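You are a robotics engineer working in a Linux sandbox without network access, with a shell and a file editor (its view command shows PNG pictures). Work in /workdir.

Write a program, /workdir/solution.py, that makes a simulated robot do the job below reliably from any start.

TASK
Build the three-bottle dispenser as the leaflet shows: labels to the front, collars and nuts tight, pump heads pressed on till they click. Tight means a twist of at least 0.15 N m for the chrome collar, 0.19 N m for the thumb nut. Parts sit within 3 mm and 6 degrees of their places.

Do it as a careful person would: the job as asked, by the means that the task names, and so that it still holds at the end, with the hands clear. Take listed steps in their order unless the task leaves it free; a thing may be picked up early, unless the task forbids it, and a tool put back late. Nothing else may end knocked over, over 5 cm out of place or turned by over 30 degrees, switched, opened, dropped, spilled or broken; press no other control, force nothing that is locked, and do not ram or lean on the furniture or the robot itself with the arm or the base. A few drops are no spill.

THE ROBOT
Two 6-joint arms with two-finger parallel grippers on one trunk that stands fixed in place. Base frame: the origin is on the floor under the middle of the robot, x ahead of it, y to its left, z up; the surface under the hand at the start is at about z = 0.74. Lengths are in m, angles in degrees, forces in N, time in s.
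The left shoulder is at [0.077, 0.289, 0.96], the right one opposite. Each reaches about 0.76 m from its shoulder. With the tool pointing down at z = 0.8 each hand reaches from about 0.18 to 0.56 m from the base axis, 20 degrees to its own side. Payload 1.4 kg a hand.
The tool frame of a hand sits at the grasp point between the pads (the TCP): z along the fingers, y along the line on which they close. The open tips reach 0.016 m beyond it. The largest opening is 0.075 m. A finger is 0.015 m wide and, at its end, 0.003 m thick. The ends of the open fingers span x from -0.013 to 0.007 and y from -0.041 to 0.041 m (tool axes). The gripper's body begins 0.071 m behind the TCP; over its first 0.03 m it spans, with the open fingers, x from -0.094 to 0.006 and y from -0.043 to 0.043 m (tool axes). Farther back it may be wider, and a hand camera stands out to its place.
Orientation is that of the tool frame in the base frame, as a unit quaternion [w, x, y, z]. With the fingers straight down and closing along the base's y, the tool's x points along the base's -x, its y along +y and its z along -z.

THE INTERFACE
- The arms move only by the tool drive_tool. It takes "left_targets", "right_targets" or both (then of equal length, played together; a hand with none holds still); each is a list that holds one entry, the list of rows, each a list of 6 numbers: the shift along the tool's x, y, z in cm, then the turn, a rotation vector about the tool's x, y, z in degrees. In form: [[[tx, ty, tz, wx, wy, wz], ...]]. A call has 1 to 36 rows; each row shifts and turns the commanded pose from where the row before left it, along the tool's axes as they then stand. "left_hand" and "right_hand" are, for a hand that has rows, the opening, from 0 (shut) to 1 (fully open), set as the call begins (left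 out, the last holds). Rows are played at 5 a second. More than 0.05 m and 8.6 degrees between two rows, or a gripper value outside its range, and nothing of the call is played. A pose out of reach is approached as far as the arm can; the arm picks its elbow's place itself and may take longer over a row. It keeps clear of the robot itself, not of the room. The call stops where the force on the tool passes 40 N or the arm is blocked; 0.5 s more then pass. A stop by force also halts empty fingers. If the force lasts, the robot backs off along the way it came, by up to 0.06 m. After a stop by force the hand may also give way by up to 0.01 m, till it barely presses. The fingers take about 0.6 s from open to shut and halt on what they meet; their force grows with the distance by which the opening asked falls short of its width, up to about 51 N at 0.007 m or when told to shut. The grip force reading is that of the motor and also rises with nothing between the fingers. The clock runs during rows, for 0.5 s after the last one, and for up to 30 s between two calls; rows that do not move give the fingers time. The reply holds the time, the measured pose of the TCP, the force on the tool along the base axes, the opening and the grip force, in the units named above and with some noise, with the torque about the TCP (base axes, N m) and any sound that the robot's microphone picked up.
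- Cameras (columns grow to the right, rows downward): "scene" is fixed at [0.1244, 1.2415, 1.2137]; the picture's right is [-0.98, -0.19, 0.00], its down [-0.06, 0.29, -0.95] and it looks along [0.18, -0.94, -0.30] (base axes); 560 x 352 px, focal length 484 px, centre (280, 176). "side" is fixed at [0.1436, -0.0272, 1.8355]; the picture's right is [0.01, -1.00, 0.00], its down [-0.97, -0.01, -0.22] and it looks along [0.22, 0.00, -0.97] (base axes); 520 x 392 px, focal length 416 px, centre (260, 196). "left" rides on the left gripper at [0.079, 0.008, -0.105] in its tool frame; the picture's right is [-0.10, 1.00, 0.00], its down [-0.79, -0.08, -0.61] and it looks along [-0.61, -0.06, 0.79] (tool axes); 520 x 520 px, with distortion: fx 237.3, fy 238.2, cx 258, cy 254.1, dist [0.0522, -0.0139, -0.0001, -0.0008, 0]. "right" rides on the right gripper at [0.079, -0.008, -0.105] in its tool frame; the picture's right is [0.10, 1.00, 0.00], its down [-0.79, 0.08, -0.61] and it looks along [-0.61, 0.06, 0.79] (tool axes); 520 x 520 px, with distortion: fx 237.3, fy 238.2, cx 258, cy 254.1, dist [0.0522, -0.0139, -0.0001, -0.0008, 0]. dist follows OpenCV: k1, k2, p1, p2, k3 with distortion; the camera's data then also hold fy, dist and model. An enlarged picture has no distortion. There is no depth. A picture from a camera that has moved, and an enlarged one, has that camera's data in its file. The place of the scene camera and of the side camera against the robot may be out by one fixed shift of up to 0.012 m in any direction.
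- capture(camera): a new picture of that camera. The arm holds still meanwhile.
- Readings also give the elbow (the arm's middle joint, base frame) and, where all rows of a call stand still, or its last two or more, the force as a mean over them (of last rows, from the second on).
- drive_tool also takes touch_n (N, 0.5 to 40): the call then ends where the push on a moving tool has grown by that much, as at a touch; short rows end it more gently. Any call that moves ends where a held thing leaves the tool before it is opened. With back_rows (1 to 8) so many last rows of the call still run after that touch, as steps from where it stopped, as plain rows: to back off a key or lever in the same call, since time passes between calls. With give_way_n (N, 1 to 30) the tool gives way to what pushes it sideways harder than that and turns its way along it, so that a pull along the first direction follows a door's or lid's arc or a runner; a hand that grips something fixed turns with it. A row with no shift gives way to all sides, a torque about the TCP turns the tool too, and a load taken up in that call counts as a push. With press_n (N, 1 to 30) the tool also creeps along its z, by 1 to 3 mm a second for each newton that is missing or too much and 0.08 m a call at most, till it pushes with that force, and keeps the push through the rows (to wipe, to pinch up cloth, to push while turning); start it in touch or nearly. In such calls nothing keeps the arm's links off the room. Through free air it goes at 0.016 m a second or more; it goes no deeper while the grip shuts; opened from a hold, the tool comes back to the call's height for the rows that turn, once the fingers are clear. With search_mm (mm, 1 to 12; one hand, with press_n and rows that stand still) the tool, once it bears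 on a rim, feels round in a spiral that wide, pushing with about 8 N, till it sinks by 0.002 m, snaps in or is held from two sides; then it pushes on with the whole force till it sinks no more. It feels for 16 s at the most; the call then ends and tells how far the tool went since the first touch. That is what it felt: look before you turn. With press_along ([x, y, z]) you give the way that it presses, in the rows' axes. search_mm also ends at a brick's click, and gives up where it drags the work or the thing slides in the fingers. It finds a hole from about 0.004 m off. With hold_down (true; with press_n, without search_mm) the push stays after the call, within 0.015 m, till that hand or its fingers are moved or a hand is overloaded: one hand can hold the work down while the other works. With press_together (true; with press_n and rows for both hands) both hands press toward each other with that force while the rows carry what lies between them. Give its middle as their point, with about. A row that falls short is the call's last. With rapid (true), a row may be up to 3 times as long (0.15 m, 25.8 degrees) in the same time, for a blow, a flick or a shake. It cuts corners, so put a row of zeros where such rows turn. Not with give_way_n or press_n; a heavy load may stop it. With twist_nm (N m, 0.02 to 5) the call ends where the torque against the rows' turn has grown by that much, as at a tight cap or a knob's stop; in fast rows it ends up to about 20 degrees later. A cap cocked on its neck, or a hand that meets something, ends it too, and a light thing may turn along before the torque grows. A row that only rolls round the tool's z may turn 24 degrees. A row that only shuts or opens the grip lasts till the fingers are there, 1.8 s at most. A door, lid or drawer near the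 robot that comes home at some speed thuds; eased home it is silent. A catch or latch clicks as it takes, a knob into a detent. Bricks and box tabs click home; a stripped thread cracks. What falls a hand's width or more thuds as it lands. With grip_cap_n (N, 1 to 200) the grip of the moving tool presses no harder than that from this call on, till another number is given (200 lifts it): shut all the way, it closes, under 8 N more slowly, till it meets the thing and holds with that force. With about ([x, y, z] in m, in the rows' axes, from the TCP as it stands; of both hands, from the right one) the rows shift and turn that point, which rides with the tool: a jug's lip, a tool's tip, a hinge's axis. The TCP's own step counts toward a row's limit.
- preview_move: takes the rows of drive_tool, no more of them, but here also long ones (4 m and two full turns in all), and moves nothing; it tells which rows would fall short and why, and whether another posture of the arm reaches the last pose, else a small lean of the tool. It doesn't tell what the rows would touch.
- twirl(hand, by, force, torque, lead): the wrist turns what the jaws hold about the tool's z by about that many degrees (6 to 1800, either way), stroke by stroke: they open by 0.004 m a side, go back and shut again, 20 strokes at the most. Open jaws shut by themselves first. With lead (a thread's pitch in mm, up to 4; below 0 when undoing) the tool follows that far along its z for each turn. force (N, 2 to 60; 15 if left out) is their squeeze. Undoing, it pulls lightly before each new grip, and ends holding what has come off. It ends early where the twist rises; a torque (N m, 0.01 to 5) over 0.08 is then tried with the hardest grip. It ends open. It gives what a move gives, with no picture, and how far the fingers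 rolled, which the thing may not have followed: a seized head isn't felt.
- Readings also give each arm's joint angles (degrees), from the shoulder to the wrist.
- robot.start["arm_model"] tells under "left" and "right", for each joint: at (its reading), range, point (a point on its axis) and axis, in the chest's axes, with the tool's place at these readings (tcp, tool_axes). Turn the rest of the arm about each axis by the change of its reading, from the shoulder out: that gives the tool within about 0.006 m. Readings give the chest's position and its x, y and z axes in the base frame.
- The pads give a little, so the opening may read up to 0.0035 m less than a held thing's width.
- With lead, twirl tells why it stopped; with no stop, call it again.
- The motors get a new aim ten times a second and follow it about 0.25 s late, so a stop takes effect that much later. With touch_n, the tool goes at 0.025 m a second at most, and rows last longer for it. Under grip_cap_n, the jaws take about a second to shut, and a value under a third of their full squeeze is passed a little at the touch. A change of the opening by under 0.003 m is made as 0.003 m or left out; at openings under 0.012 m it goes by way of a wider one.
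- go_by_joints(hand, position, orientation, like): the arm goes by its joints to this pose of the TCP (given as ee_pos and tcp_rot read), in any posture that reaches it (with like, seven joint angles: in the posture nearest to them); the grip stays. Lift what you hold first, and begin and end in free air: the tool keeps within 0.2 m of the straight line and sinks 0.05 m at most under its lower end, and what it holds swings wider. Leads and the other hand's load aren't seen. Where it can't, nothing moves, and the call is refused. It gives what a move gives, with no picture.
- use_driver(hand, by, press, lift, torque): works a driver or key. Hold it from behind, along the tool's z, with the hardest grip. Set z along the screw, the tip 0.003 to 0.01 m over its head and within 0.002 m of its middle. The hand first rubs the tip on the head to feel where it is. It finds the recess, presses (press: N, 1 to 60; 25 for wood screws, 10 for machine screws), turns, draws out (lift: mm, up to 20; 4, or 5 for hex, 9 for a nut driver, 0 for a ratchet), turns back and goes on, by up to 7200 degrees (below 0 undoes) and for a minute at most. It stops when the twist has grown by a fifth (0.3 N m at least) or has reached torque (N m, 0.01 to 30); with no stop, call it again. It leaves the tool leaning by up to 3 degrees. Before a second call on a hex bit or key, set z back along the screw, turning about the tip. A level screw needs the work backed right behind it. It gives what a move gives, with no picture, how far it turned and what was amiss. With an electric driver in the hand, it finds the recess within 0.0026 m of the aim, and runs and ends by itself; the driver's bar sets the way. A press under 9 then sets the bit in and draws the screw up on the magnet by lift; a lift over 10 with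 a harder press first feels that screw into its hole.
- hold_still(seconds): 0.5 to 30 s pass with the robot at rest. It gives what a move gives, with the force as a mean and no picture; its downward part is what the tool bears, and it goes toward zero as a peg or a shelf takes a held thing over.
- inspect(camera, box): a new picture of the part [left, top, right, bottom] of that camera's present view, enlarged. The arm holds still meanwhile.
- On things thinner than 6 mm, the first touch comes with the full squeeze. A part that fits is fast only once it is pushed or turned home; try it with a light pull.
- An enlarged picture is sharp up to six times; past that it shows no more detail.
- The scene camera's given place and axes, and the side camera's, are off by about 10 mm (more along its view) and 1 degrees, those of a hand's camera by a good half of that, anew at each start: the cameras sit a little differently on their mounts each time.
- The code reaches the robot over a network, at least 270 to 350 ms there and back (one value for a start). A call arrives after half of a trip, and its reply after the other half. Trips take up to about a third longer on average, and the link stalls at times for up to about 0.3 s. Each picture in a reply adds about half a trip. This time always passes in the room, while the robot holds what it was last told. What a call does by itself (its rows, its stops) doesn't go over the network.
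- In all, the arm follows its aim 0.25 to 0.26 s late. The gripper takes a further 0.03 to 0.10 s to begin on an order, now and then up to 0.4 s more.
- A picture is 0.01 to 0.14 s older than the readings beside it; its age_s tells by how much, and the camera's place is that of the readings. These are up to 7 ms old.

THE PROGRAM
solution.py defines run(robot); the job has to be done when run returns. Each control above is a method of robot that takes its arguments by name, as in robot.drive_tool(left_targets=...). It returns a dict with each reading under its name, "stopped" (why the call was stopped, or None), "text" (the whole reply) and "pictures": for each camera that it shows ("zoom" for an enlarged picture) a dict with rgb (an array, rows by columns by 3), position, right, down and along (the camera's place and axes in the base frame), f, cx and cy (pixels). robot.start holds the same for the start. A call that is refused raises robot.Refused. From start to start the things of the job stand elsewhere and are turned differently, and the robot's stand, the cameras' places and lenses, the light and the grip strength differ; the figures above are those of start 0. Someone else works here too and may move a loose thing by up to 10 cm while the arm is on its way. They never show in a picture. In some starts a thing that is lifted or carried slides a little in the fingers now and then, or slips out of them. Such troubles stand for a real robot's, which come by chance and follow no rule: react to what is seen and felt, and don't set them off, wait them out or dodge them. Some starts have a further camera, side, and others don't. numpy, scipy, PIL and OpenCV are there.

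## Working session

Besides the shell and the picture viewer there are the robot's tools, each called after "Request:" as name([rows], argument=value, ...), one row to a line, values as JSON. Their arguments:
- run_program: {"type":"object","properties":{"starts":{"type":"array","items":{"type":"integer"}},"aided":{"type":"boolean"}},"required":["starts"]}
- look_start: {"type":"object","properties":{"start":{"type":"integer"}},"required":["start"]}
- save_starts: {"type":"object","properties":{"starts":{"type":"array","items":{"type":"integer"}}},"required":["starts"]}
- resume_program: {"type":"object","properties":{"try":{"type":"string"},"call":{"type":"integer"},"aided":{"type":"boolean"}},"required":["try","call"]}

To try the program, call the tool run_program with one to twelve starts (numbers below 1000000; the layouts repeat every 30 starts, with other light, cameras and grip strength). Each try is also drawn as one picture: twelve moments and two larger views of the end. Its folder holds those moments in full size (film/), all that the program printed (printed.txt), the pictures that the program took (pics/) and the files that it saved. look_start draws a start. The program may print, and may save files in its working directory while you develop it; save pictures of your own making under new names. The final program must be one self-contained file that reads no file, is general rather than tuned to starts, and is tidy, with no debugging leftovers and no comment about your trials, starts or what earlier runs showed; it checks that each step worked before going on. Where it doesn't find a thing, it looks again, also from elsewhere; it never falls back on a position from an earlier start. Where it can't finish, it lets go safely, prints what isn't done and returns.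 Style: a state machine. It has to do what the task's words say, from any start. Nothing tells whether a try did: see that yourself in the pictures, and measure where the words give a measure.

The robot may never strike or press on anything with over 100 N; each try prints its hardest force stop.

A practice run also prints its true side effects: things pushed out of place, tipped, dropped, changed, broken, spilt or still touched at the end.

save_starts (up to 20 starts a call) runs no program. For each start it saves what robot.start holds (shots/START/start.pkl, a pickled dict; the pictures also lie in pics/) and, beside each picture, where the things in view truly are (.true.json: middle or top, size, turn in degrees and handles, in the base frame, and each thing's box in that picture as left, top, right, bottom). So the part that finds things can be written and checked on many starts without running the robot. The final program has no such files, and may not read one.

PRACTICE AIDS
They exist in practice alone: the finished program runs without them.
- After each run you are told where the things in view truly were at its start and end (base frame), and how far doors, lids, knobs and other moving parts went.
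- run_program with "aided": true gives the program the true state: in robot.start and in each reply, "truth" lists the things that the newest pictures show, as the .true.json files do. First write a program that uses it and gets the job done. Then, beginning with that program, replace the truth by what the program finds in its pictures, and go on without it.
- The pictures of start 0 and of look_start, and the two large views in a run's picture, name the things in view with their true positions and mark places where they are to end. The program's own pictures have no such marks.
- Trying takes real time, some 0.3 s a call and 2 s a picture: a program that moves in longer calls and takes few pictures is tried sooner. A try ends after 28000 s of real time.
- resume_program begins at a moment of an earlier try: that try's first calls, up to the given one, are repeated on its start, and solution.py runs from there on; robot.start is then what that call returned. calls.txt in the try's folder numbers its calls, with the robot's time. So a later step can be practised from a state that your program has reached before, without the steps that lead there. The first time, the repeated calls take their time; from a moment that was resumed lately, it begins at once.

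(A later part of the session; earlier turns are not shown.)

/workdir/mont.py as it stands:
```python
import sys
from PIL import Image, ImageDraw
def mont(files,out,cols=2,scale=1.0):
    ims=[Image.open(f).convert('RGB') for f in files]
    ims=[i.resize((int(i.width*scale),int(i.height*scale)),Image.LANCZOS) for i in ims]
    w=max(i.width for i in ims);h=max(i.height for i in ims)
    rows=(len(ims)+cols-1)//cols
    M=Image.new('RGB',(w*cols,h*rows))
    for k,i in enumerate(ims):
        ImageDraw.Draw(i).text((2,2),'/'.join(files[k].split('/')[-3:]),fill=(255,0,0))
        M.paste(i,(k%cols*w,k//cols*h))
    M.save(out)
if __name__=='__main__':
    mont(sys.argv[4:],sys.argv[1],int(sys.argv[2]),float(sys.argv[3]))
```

View /tmp/a.png

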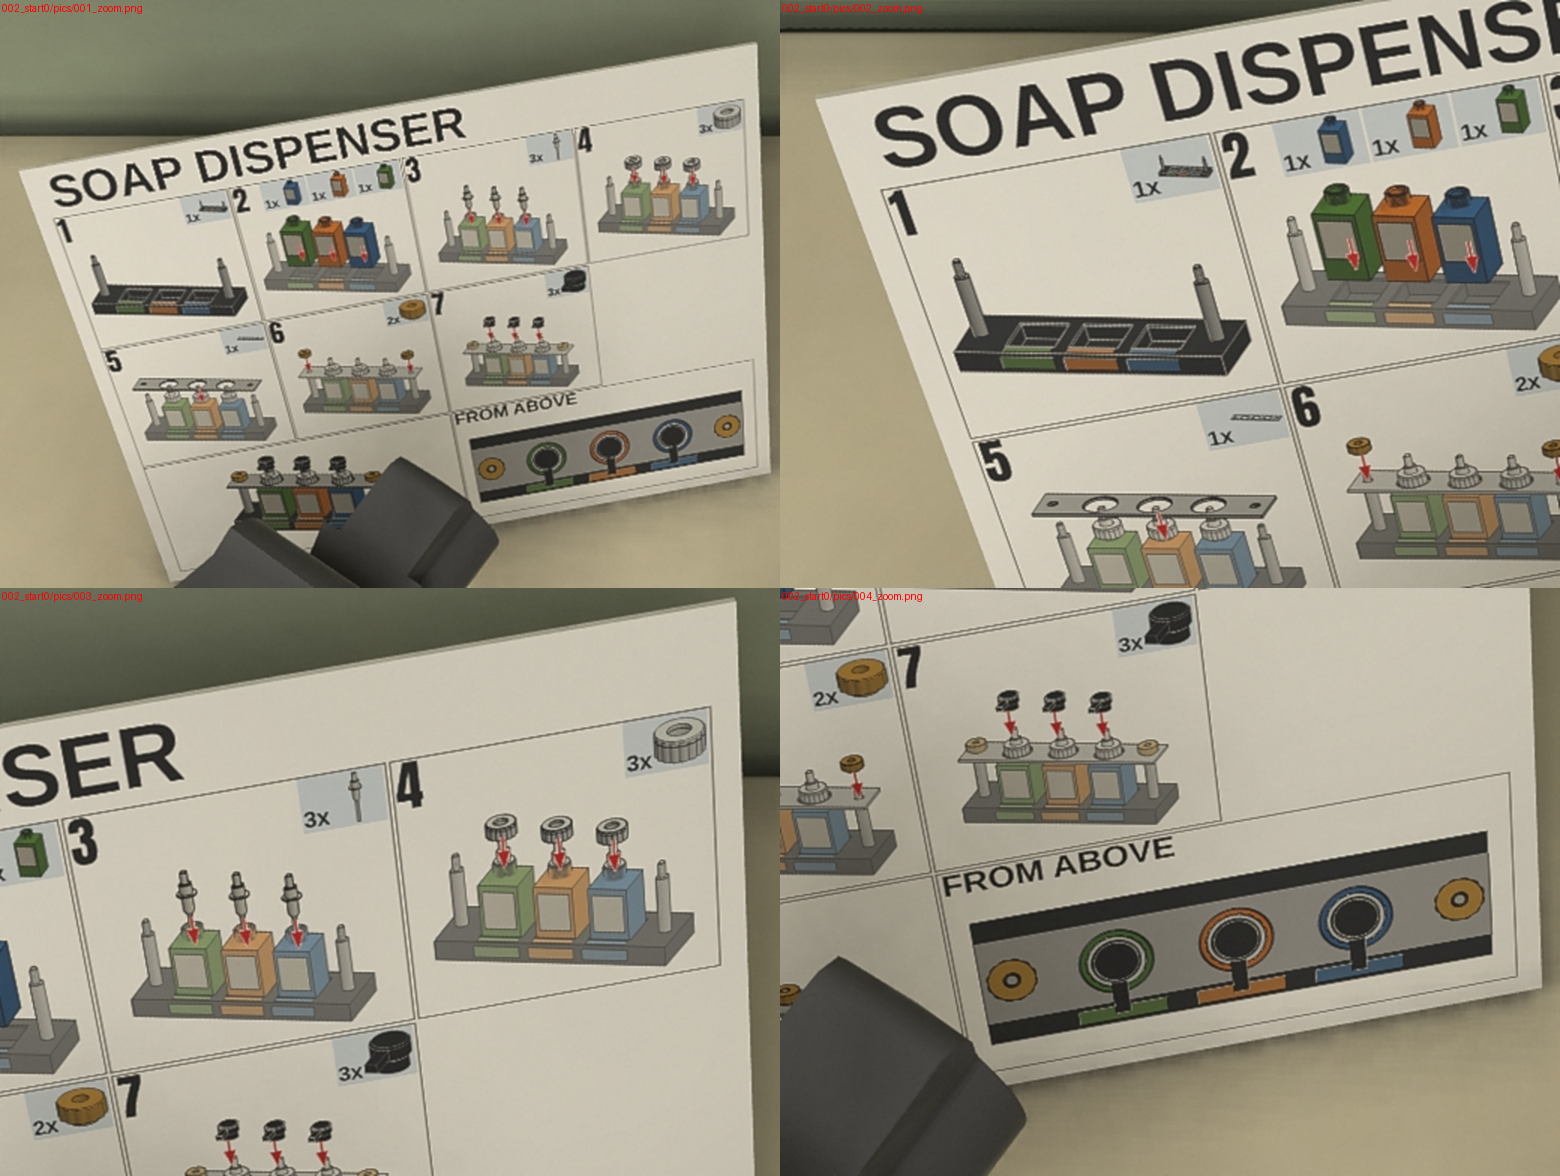

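View /tmp/b.png

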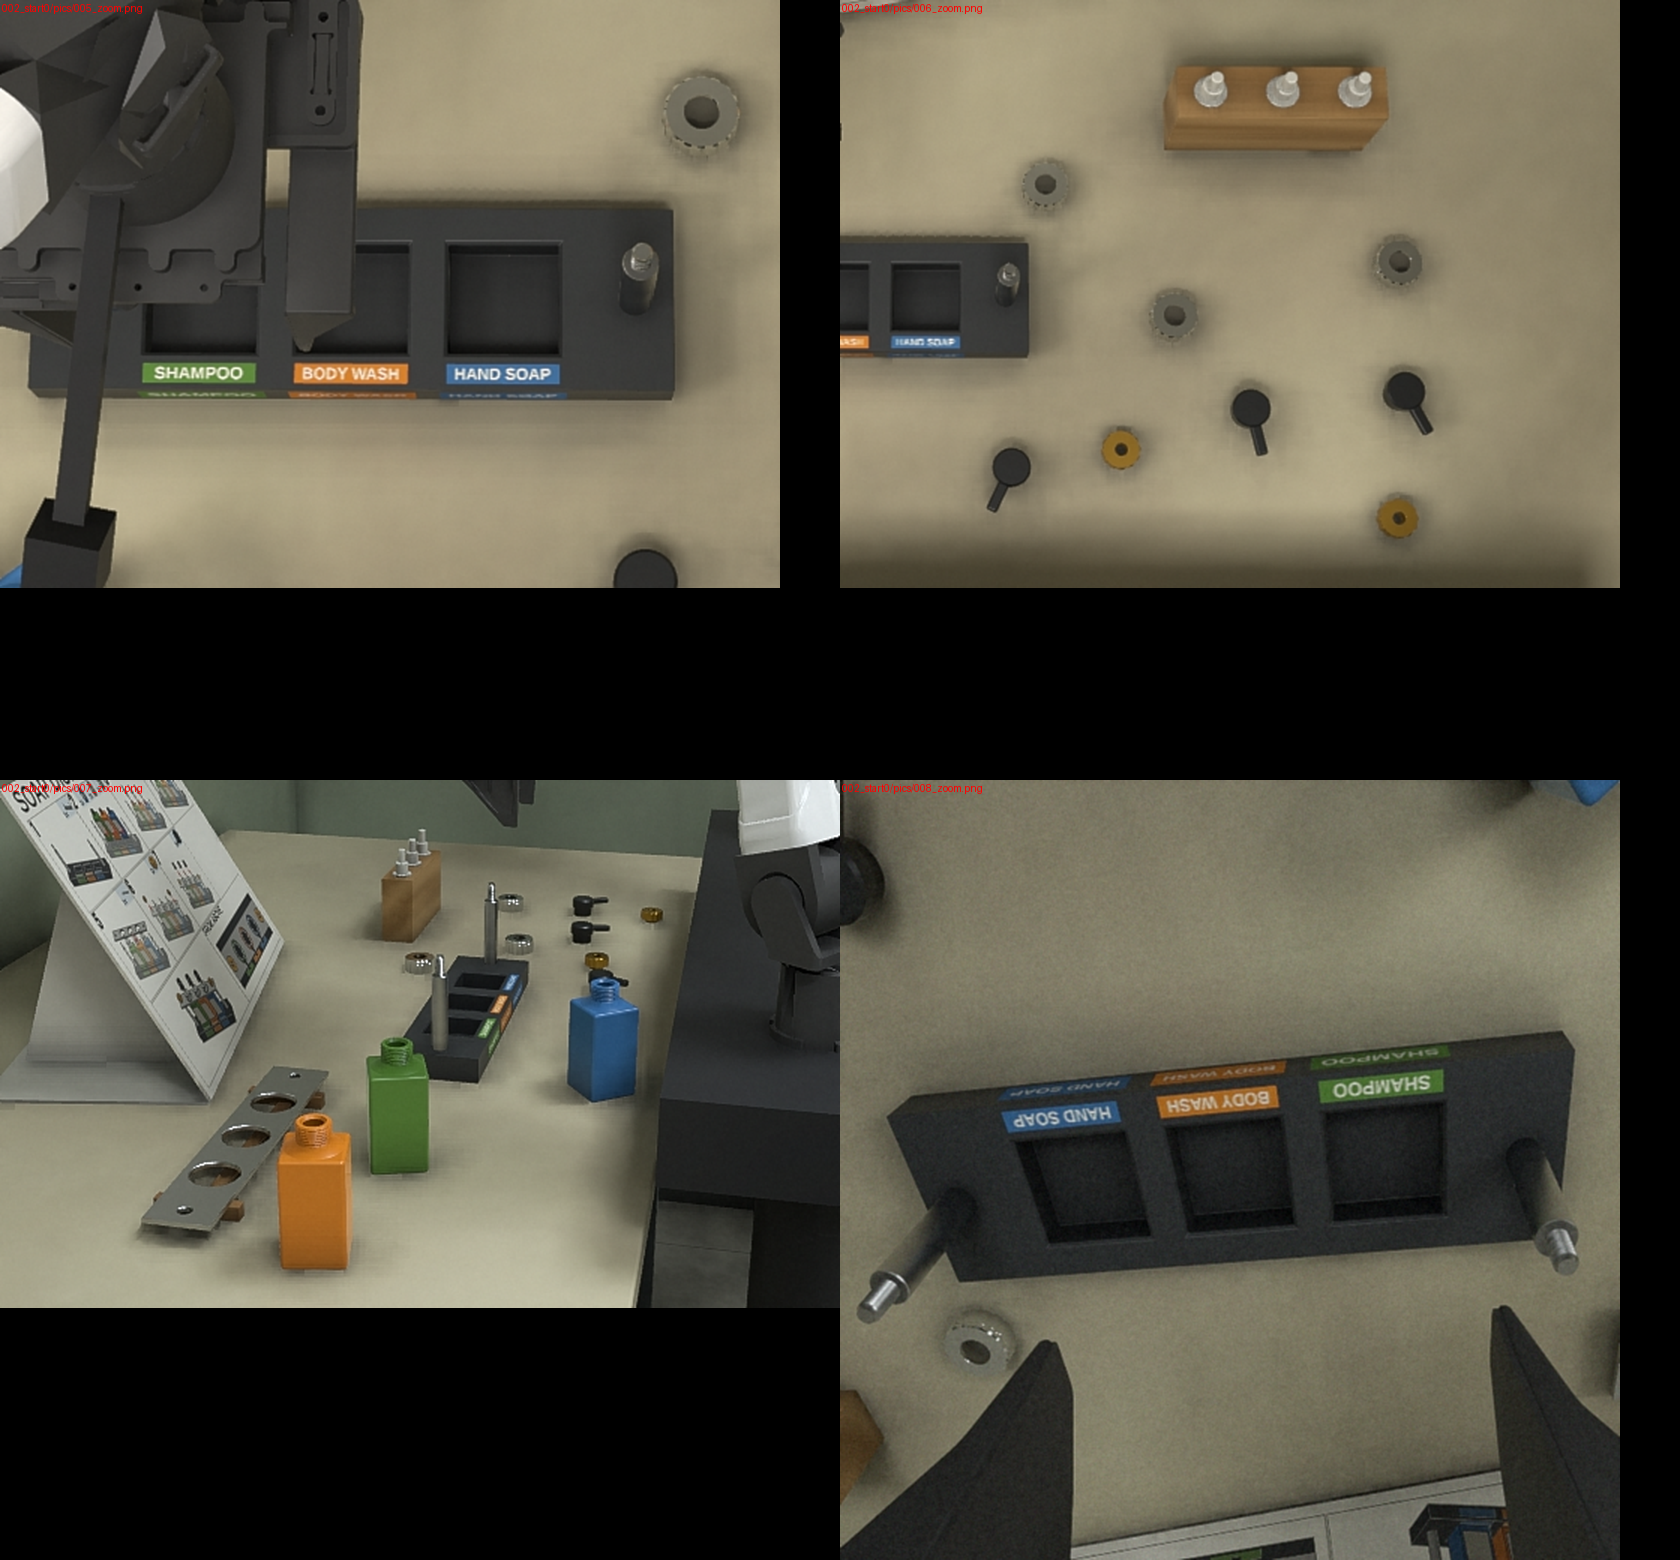

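```bash
cd /workdir; ls shots/*/pics/*side.png | wc -l; python3 mont.py /tmp/a.png 4 0.85 $(for i in $(seq 0 19); do echo shots/$i/pics/000_scene.png; done); python3 mont.py /tmp/b.png 4 0.9 $(for i in $(seq 0 19); do ls shots/$i/pics/000_side.png 2>/dev/null; done)
python3 - <<'E'
import json,glob,pickle
for s in range(20):
    th={}
    for f in glob.glob(f'shots/{s}/pics/*.true.json'):
        for t in json.load(open(f))['things']:
            th[(t['name'],tuple(t['centre']))]=t
    st=pickle.load(open(f'shots/{s}/start.pkl','rb'))
    print(s,list(st['pictures']),st['left_ee_pos'],st['right_ee_pos'],st['chest position'], st['pictures']['scene']['position'])
    print('   ',' | '.join(f"{k[0].replace('square ','').replace(' bottle','').split()[-1]} {k[1][0]:.3f},{k[1][1]:.3f},{t['foot_top_z'][0]:.3f} {t['yaw']:.0f}" for k,t in sorted(th.items())))
E
```

```text
20
0 ['scene', 'right', 'left', 'side'] [0.3191, 0.0969, 0.9745] [0.2591, -0.4679, 0.9735] [-0.0, -0.0, 0.96] [0.1244 1.2415 1.2137]
    collar 0.360,-0.182,0.740 -69 | collar 0.398,-0.338,0.740 -56 | collar 0.453,-0.095,0.740 56 | stand 0.370,0.050,0.740 -90 | plate 0.480,0.350,0.752 -90 | head 0.246,-0.066,0.740 -116 | head 0.286,-0.233,0.740 -78 | head 0.299,-0.340,0.740 -63 | wash 0.382,0.474,0.740 12 | soap 0.227,0.171,0.740 -53 | shampoo 0.364,0.335,0.740 -71 | nut 0.223,-0.327,0.740 -134 | nut 0.268,-0.144,0.740 -102 | pump 0.500,-0.298,0.746 -90 | pump 0.500,-0.250,0.746 -90 | pump 0.500,-0.202,0.746 -90
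1 ['scene', 'right', 'left', 'side'] [0.3015, 0.143, 0.9741] [0.2547, -0.4655, 1.0224] [-0.0001, 0.0001, 0.9601] [0.152  1.2645 1.2285]
    collar 0.491,-0.298,0.740 -110 | collar 0.535,-0.122,0.740 -115 | collar 0.549,-0.253,0.740 -87 | stand 0.520,0.050,0.740 -90 | plate 0.630,0.350,0.752 -90 | head 0.399,-0.359,0.740 -102 | head 0.441,-0.083,0.740 147 | head 0.479,-0.202,0.740 -95 | wash 0.421,0.477,0.740 -130 | soap 0.446,0.253,0.740 -106 | shampoo 0.453,0.365,0.740 -99 | nut 0.372,-0.151,0.740 44 | nut 0.409,-0.299,0.740 165 | pump 0.650,-0.298,0.746 -90 | pump 0.650,-0.250,0.746 -90 | pump 0.650,-0.202,0.746 -90
2 ['scene', 'right', 'left', 'side'] [0.2667, 0.453, 0.9726] [0.254, -0.4703, 1.0067] [-0.0002, -0.0, 0.96] [-0.4631  0.7446  1.4249]
    collar 0.454,-0.281,0.740 -60 | collar 0.534,-0.186,0.740 -35 | collar 0.575,-0.281,0.740 -106 | plate 0.630,0.350,0.752 -90 | head 0.376,-0.049,0.740 -92 | head 0.430,-0.157,0.740 -127 | head 0.477,-0.345,0.740 -71 | wash 0.533,0.407,0.740 22 | soap 0.556,0.236,0.740 -55 | shampoo 0.543,0.327,0.740 -37 | nut 0.380,-0.245,0.740 -122 | nut 0.384,-0.302,0.740 48 | pump 0.650,-0.298,0.746 -90 | pump 0.650,-0.250,0.746 -90 | pump 0.650,-0.202,0.746 -90
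3 ['scene', 'right', 'left', 'side'] [0.3116, 0.1198, 0.999] [0.2504, -0.4751, 0.9737] [0.0001, 0.0001, 0.9601] [0.2798 0.9308 1.1346]
    collar 0.378,-0.375,0.740 -105 | collar 0.429,-0.194,0.740 -99 | collar 0.497,-0.172,0.740 -88 | stand 0.420,0.000,0.740 -90 | plate 0.530,0.300,0.752 -90 | head 0.288,-0.220,0.740 -110 | head 0.317,-0.302,0.740 -48 | head 0.389,-0.284,0.740 -90 | wash 0.326,0.492,0.740 81 | soap 0.336,0.111,0.740 -121 | shampoo 0.306,0.316,0.740 -56 | nut 0.298,-0.141,0.740 -35 | nut 0.301,-0.383,0.740 -41 | pump 0.550,-0.348,0.746 -90 | pump 0.550,-0.300,0.746 -90 | pump 0.550,-0.252,0.746 -90
4 ['scene', 'right', 'left', 'side'] [0.3001, 0.1509, 0.9737] [0.2808, -0.4277, 0.9716] [-0.0001, -0.0001, 0.9599] [0.131  0.926  1.1871]
    collar 0.446,-0.082,0.740 -94 | collar 0.448,-0.196,0.740 -15 | collar 0.512,-0.071,0.740 15 | stand 0.420,0.100,0.740 -90 | plate 0.530,0.400,0.752 -90 | head 0.336,-0.054,0.740 -133 | head 0.360,-0.250,0.740 -96 | head 0.381,-0.143,0.740 -95 | wash 0.340,0.528,0.740 -41 | soap 0.337,0.219,0.740 -11 | shampoo 0.353,0.445,0.740 -76 | nut 0.258,-0.116,0.740 -73 | nut 0.284,-0.244,0.740 -81 | pump 0.550,-0.248,0.746 -90 | pump 0.550,-0.200,0.746 -90 | pump 0.550,-0.152,0.746 -90
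5 ['scene', 'right', 'left', 'side'] [0.3118, 0.1184, 0.9991] [0.3043, -0.1365, 1.0166] [-0.0, 0.0001, 0.9599] [-0.0704  0.8606  1.1212]
    collar 0.448,-0.168,0.740 -3 | collar 0.488,-0.269,0.740 -63 | collar 0.529,-0.091,0.740 -58 | stand 0.420,0.050,0.740 -90 | plate 0.530,0.350,0.752 -90 | head 0.381,-0.164,0.740 9 | head 0.385,-0.355,0.740 -93 | head 0.398,-0.255,0.740 85 | wash 0.375,0.461,0.740 -126 | soap 0.357,0.249,0.740 -155 | shampoo 0.266,0.308,0.740 -63 | nut 0.300,-0.121,0.740 15 | nut 0.333,-0.172,0.740 -95 | pump 0.550,-0.298,0.746 -90 | pump 0.550,-0.250,0.746 -90 | pump 0.550,-0.202,0.746 -90
6 ['scene', 'right', 'left', 'side'] [0.3156, 0.1082, 0.9744] [0.3309, -0.216, 0.974] [0.0, 0.0001, 0.9602] [0.6596 0.7683 1.2768]
    collar 0.280,-0.243,0.740 -79 | collar 0.316,-0.326,0.740 23 | collar 0.414,-0.393,0.740 -115 | stand 0.370,0.000,0.740 -90 | plate 0.480,0.300,0.752 -90 | head 0.234,-0.352,0.740 -45 | head 0.292,-0.160,0.740 -43 | head 0.460,-0.175,0.740 -145 | wash 0.238,0.406,0.740 -81 | soap 0.214,0.234,0.740 -102 | shampoo 0.393,0.313,0.740 104 | nut 0.206,-0.209,0.740 -100 | nut 0.222,-0.266,0.740 -22 | pump 0.500,-0.348,0.746 -90 | pump 0.500,-0.300,0.746 -90 | pump 0.500,-0.252,0.746 -90
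7 ['scene', 'right', 'left', 'side'] [0.3167, 0.1084, 0.9744] [0.2405, -0.4858, 1.0321] [-0.0, -0.0001, 0.9601] [0.2332 1.2257 1.1852]
    collar 0.430,-0.211,0.740 -100 | collar 0.442,-0.382,0.740 28 | collar 0.533,-0.222,0.740 -90 | stand 0.470,0.000,0.740 -90 | plate 0.581,0.296,0.752 -90 | head 0.333,-0.124,0.740 -135 | head 0.360,-0.245,0.740 -101 | head 0.426,-0.304,0.740 -107 | wash 0.320,0.376,0.740 123 | soap 0.451,0.255,0.740 -101 | shampoo 0.324,0.174,0.740 -56 | nut 0.307,-0.353,0.740 -106 | nut 0.349,-0.191,0.740 -116 | pump 0.600,-0.348,0.746 -90 | pump 0.600,-0.300,0.746 -90 | pump 0.600,-0.252,0.746 -90
8 ['scene', 'right', 'left', 'side'] [0.2621, 0.0767, 1.0101] [0.2545, -0.4658, 0.9735] [0.0001, -0.0001, 0.9598] [0.057  1.2304 1.2607]
    collar 0.488,-0.304,0.740 132 | collar 0.509,-0.217,0.740 -83 | collar 0.623,-0.064,0.740 -69 | stand 0.470,0.050,0.740 -90 | plate 0.580,0.350,0.752 -90 | head 0.419,-0.302,0.740 -80 | head 0.419,-0.165,0.740 -96 | head 0.436,-0.230,0.740 -82 | wash 0.345,0.494,0.740 120 | soap 0.387,0.140,0.740 4 | shampoo 0.341,0.284,0.740 -66 | nut 0.315,-0.144,0.740 -115 | nut 0.354,-0.270,0.740 -81 | pump 0.600,-0.298,0.746 -90 | pump 0.600,-0.250,0.746 -90 | pump 0.600,-0.202,0.746 -90
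9 ['scene', 'right', 'left', 'side'] [0.2836, 0.1802, 1.0264] [0.276, -0.4423, 0.9731] [-0.0002, 0.0003, 0.96] [0.19   1.2718 1.357 ]
    collar 0.377,-0.238,0.740 32 | collar 0.399,-0.125,0.740 -81 | collar 0.471,-0.085,0.740 -114 | stand 0.370,0.100,0.740 -90 | plate 0.480,0.400,0.752 -90 | head 0.273,-0.304,0.740 -78 | head 0.315,-0.209,0.740 147 | head 0.321,-0.081,0.740 -107 | wash 0.280,0.532,0.740 157 | soap 0.346,0.297,0.740 -80 | shampoo 0.240,0.319,0.740 133 | nut 0.211,-0.029,0.740 -105 | nut 0.229,-0.191,0.740 -90 | pump 0.500,-0.248,0.746 -90 | pump 0.500,-0.200,0.746 -90 | pump 0.500,-0.152,0.746 -90
10 ['scene', 'right', 'left', 'side'] [0.271, 0.0456, 0.9739] [0.2338, -0.4937, 0.9734] [-0.0001, -0.0002, 0.96] [0.2857 0.8305 1.275 ]
    collar 0.490,-0.313,0.740 -96 | collar 0.499,-0.186,0.740 37 | collar 0.536,-0.370,0.740 -55 | stand 0.470,0.000,0.740 -90 | plate 0.581,0.298,0.752 -88 | head 0.344,-0.294,0.740 -61 | head 0.367,-0.400,0.740 -68 | head 0.426,-0.208,0.740 -113 | wash 0.420,0.293,0.740 5 | soap 0.479,0.193,0.740 -87 | shampoo 0.342,0.262,0.740 -61 | nut 0.331,-0.189,0.740 2 | nut 0.338,-0.128,0.740 -52 | pump 0.600,-0.348,0.746 -90 | pump 0.600,-0.300,0.746 -90 | pump 0.600,-0.252,0.746 -90
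11 ['scene', 'right', 'left', 'side'] [0.3035, 0.143, 0.9737] [0.2608, -0.463, 0.9735] [-0.0, -0.0001, 0.9599] [-0.0589  0.789   1.1601]
    collar 0.533,-0.188,0.740 -114 | collar 0.548,-0.289,0.740 -92 | collar 0.561,-0.124,0.740 115 | stand 0.470,0.050,0.740 -90 | plate 0.580,0.350,0.752 -90 | head 0.402,-0.160,0.740 -117 | head 0.435,-0.369,0.740 135 | head 0.443,-0.254,0.740 -84 | wash 0.347,0.447,0.740 -41 | soap 0.475,0.242,0.740 175 | shampoo 0.428,0.334,0.740 -76 | nut 0.314,-0.193,0.740 -98 | nut 0.363,-0.266,0.740 -35 | pump 0.600,-0.298,0.746 -90 | pump 0.600,-0.250,0.746 -90 | pump 0.600,-0.202,0.746 -90
12 ['scene', 'right', 'left', 'side'] [0.2572, 0.0976, 1.0177] [0.2982, -0.1498, 0.9743] [0.0, -0.0001, 0.9601] [0.2651 1.2024 1.4287]
    collar 0.394,-0.368,0.740 -71 | collar 0.414,-0.133,0.740 -110 | collar 0.478,-0.239,0.740 -123 | stand 0.420,0.050,0.740 -90 | plate 0.532,0.348,0.752 -91 | head 0.338,-0.178,0.740 -51 | head 0.372,-0.255,0.740 -95 | head 0.401,-0.309,0.740 -89 | wash 0.317,0.451,0.740 -126 | soap 0.366,0.257,0.740 46 | shampoo 0.309,0.365,0.740 -53 | nut 0.296,-0.311,0.740 -72 | nut 0.332,-0.092,0.740 116 | pump 0.550,-0.298,0.746 -90 | pump 0.550,-0.250,0.746 -90 | pump 0.550,-0.202,0.746 -90
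13 ['scene', 'right', 'left', 'side'] [0.2807, 0.1818, 1.0046] [0.2766, -0.4384, 1.0001] [0.0001, 0.0, 0.9601] [-0.0409  1.2817  1.1126]
    collar 0.404,-0.224,0.740 -104 | collar 0.499,-0.122,0.740 -121 | collar 0.566,-0.082,0.740 24 | stand 0.420,0.100,0.740 -90 | plate 0.530,0.400,0.752 -90 | head 0.345,-0.063,0.740 -156 | head 0.367,-0.284,0.740 -95 | head 0.374,-0.133,0.740 -106 | wash 0.391,0.523,0.740 19 | soap 0.399,0.341,0.740 -90 | shampoo 0.286,0.364,0.740 -64 | nut 0.268,-0.188,0.740 -93 | nut 0.286,-0.111,0.740 -116 | pump 0.550,-0.248,0.746 -90 | pump 0.550,-0.200,0.746 -90 | pump 0.550,-0.152,0.746 -90
14 ['scene', 'right', 'left', 'side'] [0.3156, 0.2401, 0.9738] [0.2825, -0.4305, 0.9723] [-0.0, -0.0001, 0.96] [0.6256 1.2172 1.4514]
    collar 0.437,-0.115,0.740 -101 | collar 0.477,-0.181,0.740 -92 | collar 0.513,-0.095,0.740 -55 | stand 0.420,0.100,0.740 -90 | plate 0.530,0.400,0.752 -90 | head 0.300,-0.216,0.740 -95 | head 0.347,-0.133,0.740 -134 | head 0.388,-0.191,0.740 -95 | wash 0.454,0.460,0.740 -47 | soap 0.366,0.307,0.740 -116 | shampoo 0.355,0.434,0.740 -32 | nut 0.276,-0.126,0.740 -53 | nut 0.286,-0.064,0.740 -84 | pump 0.550,-0.248,0.746 -90 | pump 0.550,-0.200,0.746 -90 | pump 0.550,-0.152,0.746 -90
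15 ['scene', 'right', 'left', 'side'] [0.2871, 0.4152, 0.9718] [0.2226, -0.4985, 1.0077] [0.0001, 0.0001, 0.9601] [0.2774 0.8909 1.0749]
    collar 0.484,-0.308,0.740 -100 | collar 0.544,-0.252,0.740 17 | collar 0.563,-0.344,0.740 -93 | plate 0.630,0.250,0.752 -90 | head 0.448,-0.464,0.740 -37 | head 0.450,-0.357,0.740 -97 | head 0.459,-0.226,0.740 -147 | wash 0.529,0.325,0.740 165 | soap 0.387,0.101,0.740 -153 | shampoo 0.554,0.220,0.740 -61 | nut 0.353,-0.273,0.740 -99 | nut 0.384,-0.323,0.740 -94 | pump 0.650,-0.398,0.746 -90 | pump 0.650,-0.350,0.746 -90 | pump 0.650,-0.302,0.746 -90
16 ['scene', 'right', 'left', 'side'] [0.2685, 0.0583, 0.974] [0.2429, -0.477, 1.0215] [0.0001, 0.0001, 0.9601] [0.1839 0.8821 1.091 ]
    collar 0.475,-0.396,0.740 -61 | collar 0.480,-0.194,0.740 -87 | collar 0.582,-0.189,0.740 -98 | stand 0.420,0.000,0.740 -90 | plate 0.530,0.300,0.752 -90 | head 0.310,-0.111,0.740 -110 | head 0.341,-0.360,0.740 -44 | head 0.395,-0.276,0.740 -114 | wash 0.333,0.397,0.740 13 | soap 0.311,0.202,0.740 -109 | shampoo 0.284,0.297,0.740 91 | nut 0.252,-0.265,0.740 -97 | nut 0.288,-0.170,0.740 -166 | pump 0.550,-0.348,0.746 -90 | pump 0.550,-0.300,0.746 -90 | pump 0.550,-0.252,0.746 -90
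17 ['scene', 'right', 'left', 'side'] [0.3129, 0.1143, 0.9745] [0.2638, -0.4517, 1.0083] [-0.0001, 0.0002, 0.96] [0.5907 0.9049 1.1537]
    collar 0.419,-0.183,0.740 -97 | collar 0.434,-0.129,0.740 29 | collar 0.486,-0.202,0.740 -74 | stand 0.420,0.050,0.740 -90 | plate 0.531,0.354,0.752 -90 | head 0.321,-0.085,0.740 -91 | head 0.344,-0.146,0.740 -95 | head 0.369,-0.269,0.740 -20 | wash 0.330,0.435,0.740 -85 | soap 0.374,0.258,0.740 -90 | shampoo 0.277,0.336,0.740 -62 | nut 0.305,-0.202,0.740 -119 | nut 0.316,-0.299,0.740 -81 | pump 0.550,-0.298,0.746 -90 | pump 0.550,-0.250,0.746 -90 | pump 0.550,-0.202,0.746 -90
18 ['scene', 'right', 'left', 'side'] [0.3188, 0.0979, 0.9745] [0.247, -0.4784, 0.9732] [-0.0, 0.0001, 0.96] [-0.0834  0.8839  1.0747]
    collar 0.449,-0.334,0.740 -56 | collar 0.472,-0.248,0.740 -96 | collar 0.486,-0.173,0.740 -51 | stand 0.420,0.050,0.740 -90 | plate 0.530,0.350,0.752 -90 | head 0.347,-0.370,0.740 -40 | head 0.375,-0.235,0.740 -124 | head 0.382,-0.146,0.740 -108 | wash 0.403,0.542,0.740 77 | soap 0.380,0.314,0.740 -105 | shampoo 0.295,0.246,0.740 -88 | nut 0.294,-0.199,0.740 144 | nut 0.326,-0.082,0.740 -94 | pump 0.550,-0.298,0.746 -90 | pump 0.550,-0.250,0.746 -90 | pump 0.550,-0.202,0.746 -90
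19 ['scene', 'right', 'left', 'side'] [0.2488, 0.4756, 0.9733] [0.2715, -0.4481, 0.9738] [0.0002, 0.0001, 0.9599] [0.574  0.9942 1.1796]
    collar 0.473,-0.123,0.740 124 | collar 0.503,-0.208,0.740 -59 | collar 0.583,-0.303,0.740 -100 | plate 0.579,0.400,0.752 -94 | head 0.374,-0.045,0.740 -120 | head 0.418,-0.213,0.740 -84 | head 0.422,-0.319,0.740 -40 | wash 0.473,0.562,0.740 104 | soap 0.321,0.225,0.740 -117 | shampoo 0.418,0.431,0.740 -55 | nut 0.344,-0.270,0.740 -63 | nut 0.351,-0.162,0.740 46 | pump 0.600,-0.248,0.746 -90 | pump 0.600,-0.200,0.746 -90 | pump 0.600,-0.152,0.746 -90
```

View /tmp/a.png

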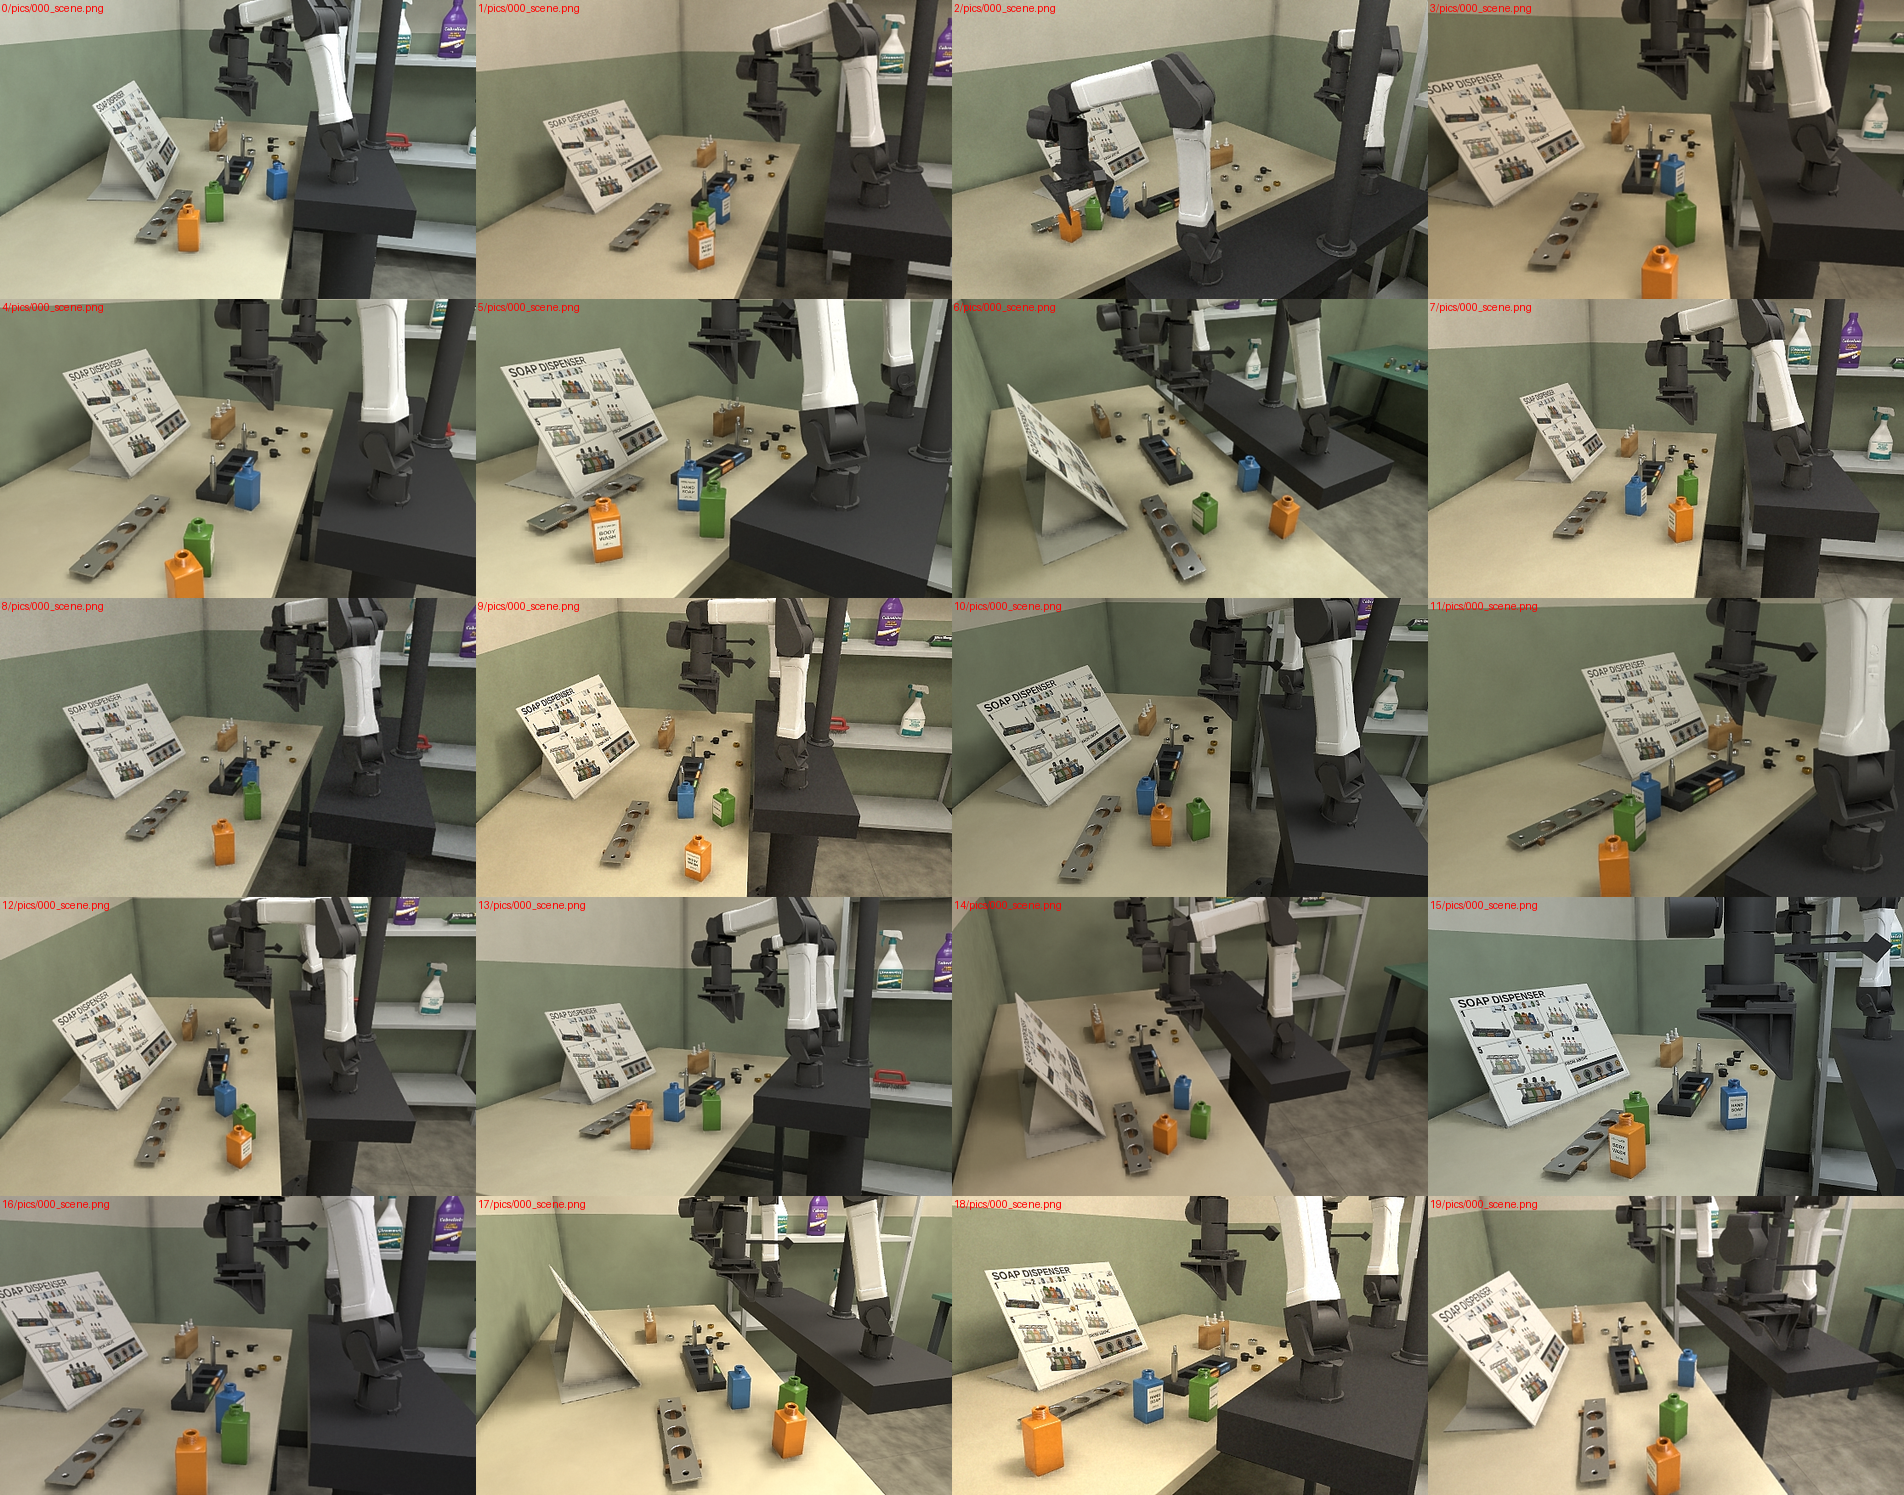

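View /tmp/b.png

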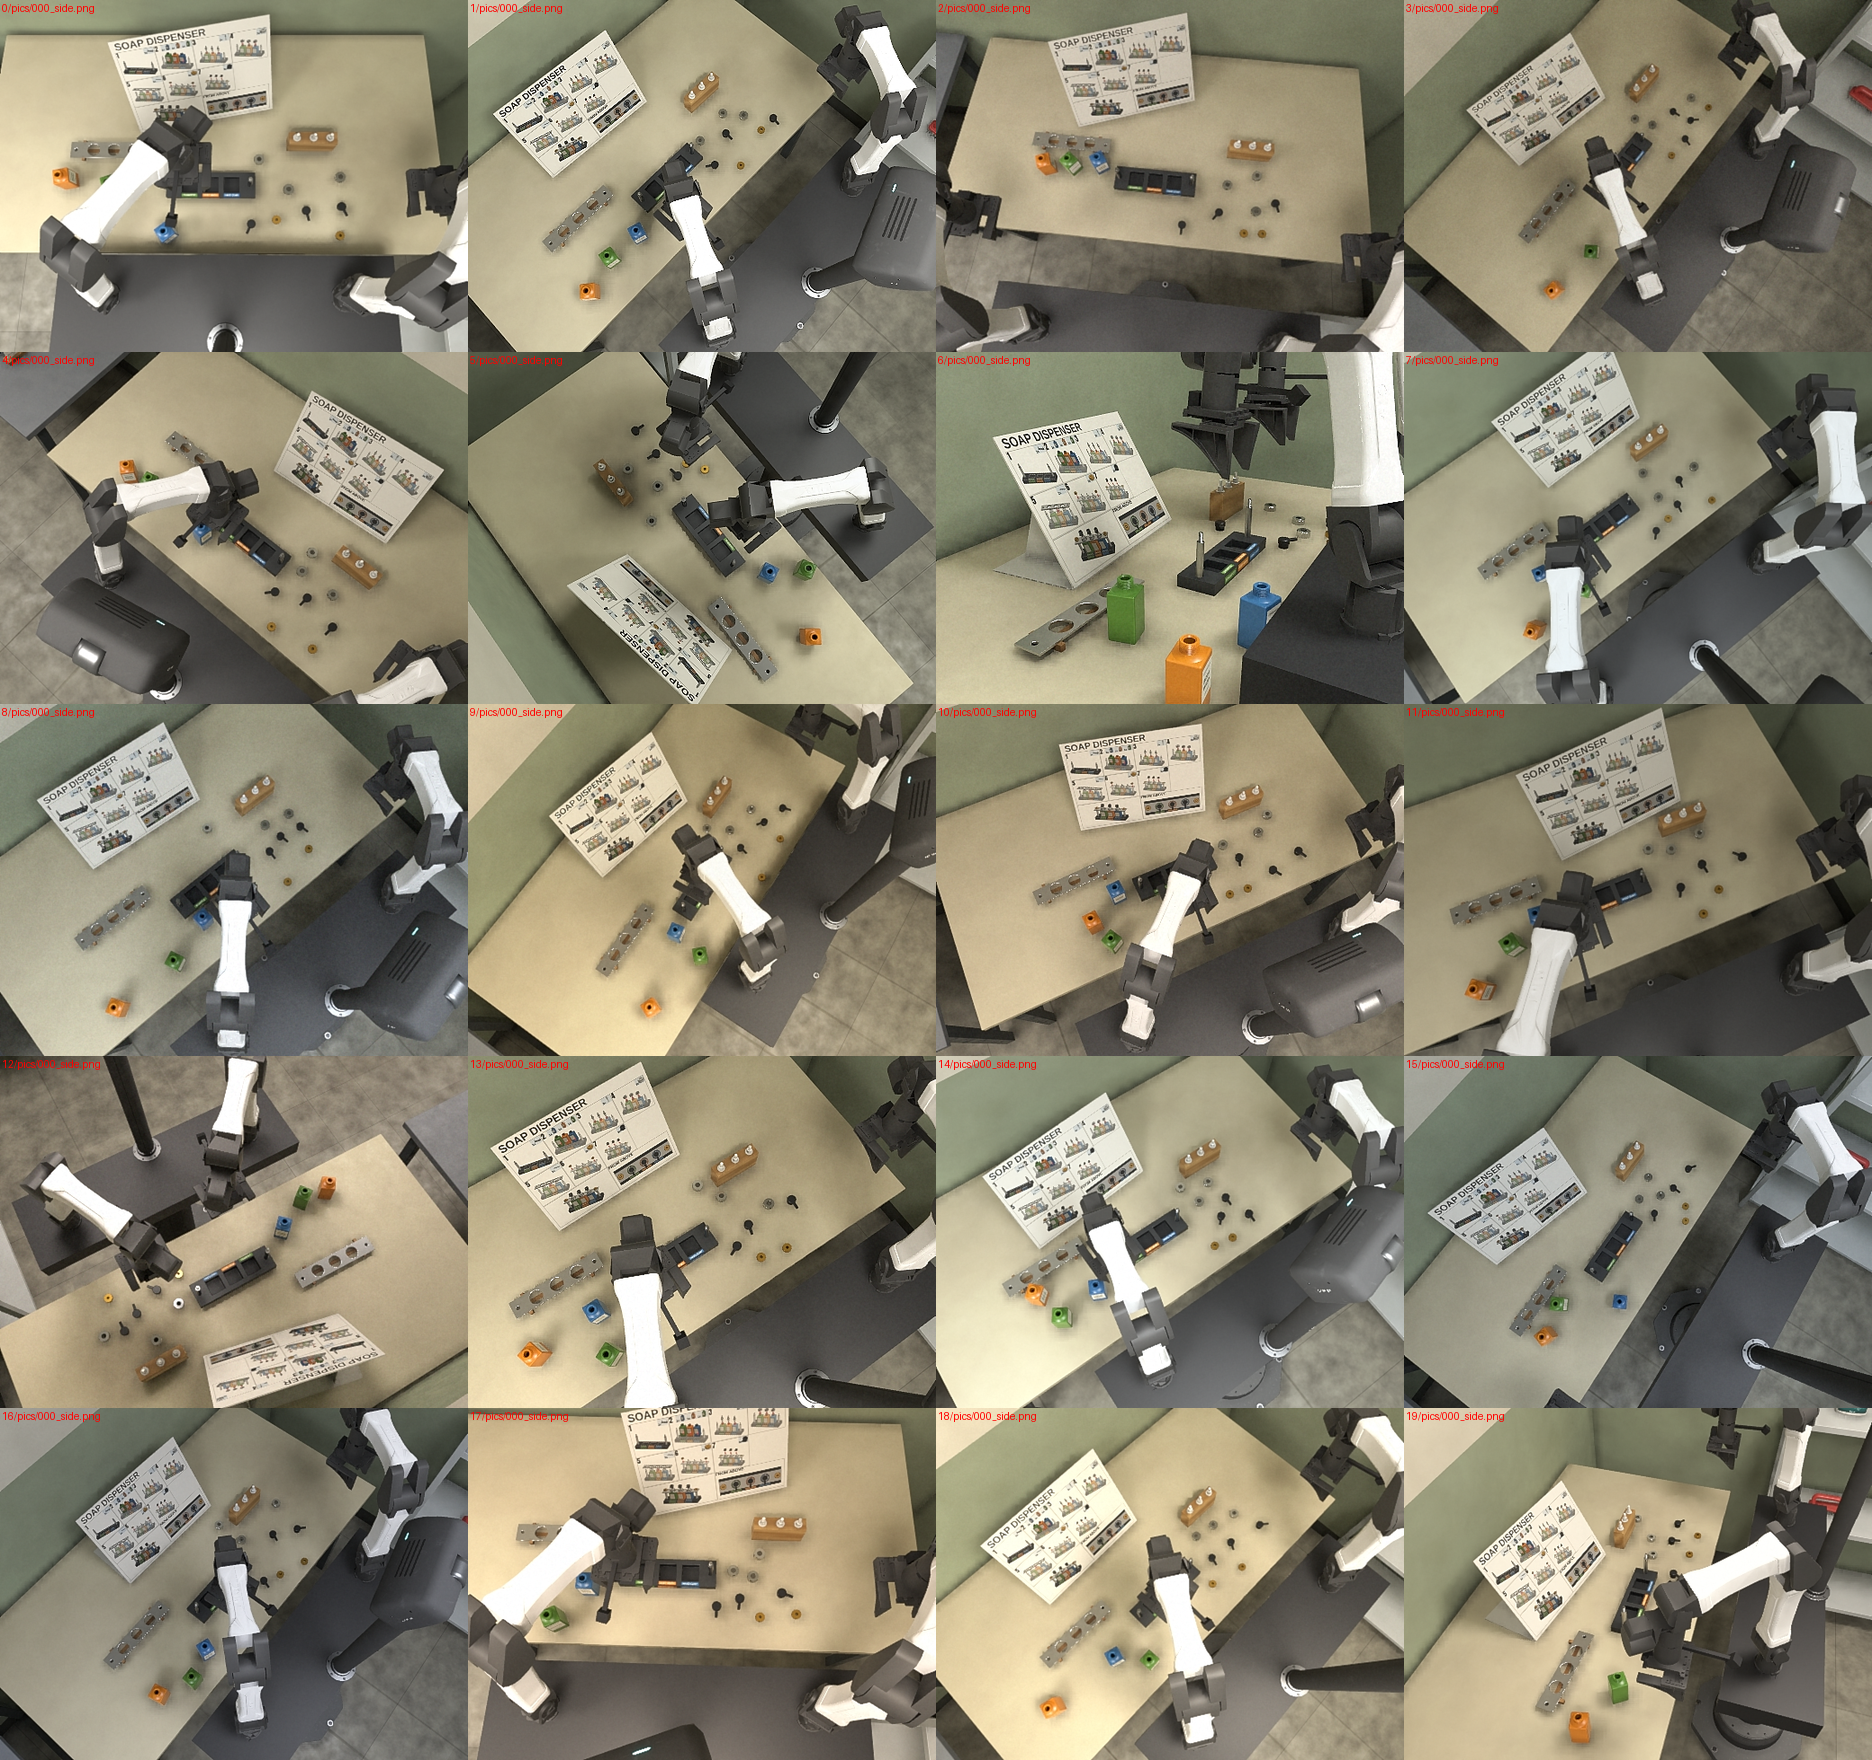

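```bash
cd /workdir; cat > solution.py <<'E'
import numpy as np, pickle, time, os, sys
from scipy.spatial.transform import Rotation as Rot
def pose(r,h):
    q=r[h+'_tcp_rot']; return np.array(r[h+'_ee_pos']),Rot.from_quat([q[1],q[2],q[3],q[0]])
def show(r,h,tag=''):
    p,R=pose(r,h); print(tag,r['time'],p,np.round((R*Rot.from_quat([0,1,0,0]).inv()).as_rotvec(degrees=True),2),r[h+'_force'],r[h+'_wrist_torque'],r[h+'_joint angles'],r[h+'_gripper_width'],r['stopped'],list(r['pictures']),round(time.time()-T0,1))
def run(robot):
    global T0; T0=time.time()
    print(os.getcwd(), sys.version)
    import cv2, scipy; print(cv2.__version__, scipy.__version__, np.__version__)
    h='left'
    show(robot.start,h)
    r=robot.drive_tool(left_targets=[[[0]*6]]); show(r,h,'zero'); print(r['text']); print(r.keys())
    for i in range(2):
        r=robot.drive_tool(left_targets=[[[0]*6]]); show(r,h,'zero')
    for i in range(4):
        r=robot.drive_tool(left_targets=[[[0.1,0,0,0,0,0]]]); show(r,h,'x1mm')
    for i in range(4):
        r=robot.drive_tool(left_targets=[[[-0.1,0,0,0,0,0]]]); show(r,h,'x-1mm')
    r=robot.drive_tool(left_targets=[[[0,0,2,0,0,0]]*2]); show(r,h,'z4')
    r=robot.hold_still(seconds=1); show(r,h,'hold'); print(r['text'])
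    r=robot.drive_tool(left_targets=[[[0,0,-2,0,0,0]]*2]); show(r,h,'z-4')
    r=robot.hold_still(seconds=1); show(r,h,'hold')
    r=robot.drive_tool(left_targets=[[[0,2,0,0,0,0]]*2]); show(r,h,'y4')
    r=robot.drive_tool(left_targets=[[[0,-2,0,0,0,0]]*2]); show(r,h,'y-4')
    r=robot.drive_tool(left_targets=[[[-2,0,0,0,0,0]]*2]); show(r,h,'x-4')
    r=robot.drive_tool(left_targets=[[[2,0,0,0,0,0]]*2]); show(r,h,'x4')
    r=robot.capture(camera='left'); print(r.keys(), r['text']); print(time.time()-T0)
    r=robot.preview_move(left_targets=[[[-40,0,0,0,0,0]]]); print(r)
    r=robot.preview_move(left_targets=[[[-4,0,0,0,0,0]]]); print(r)
E
```

```text
(no output)
```

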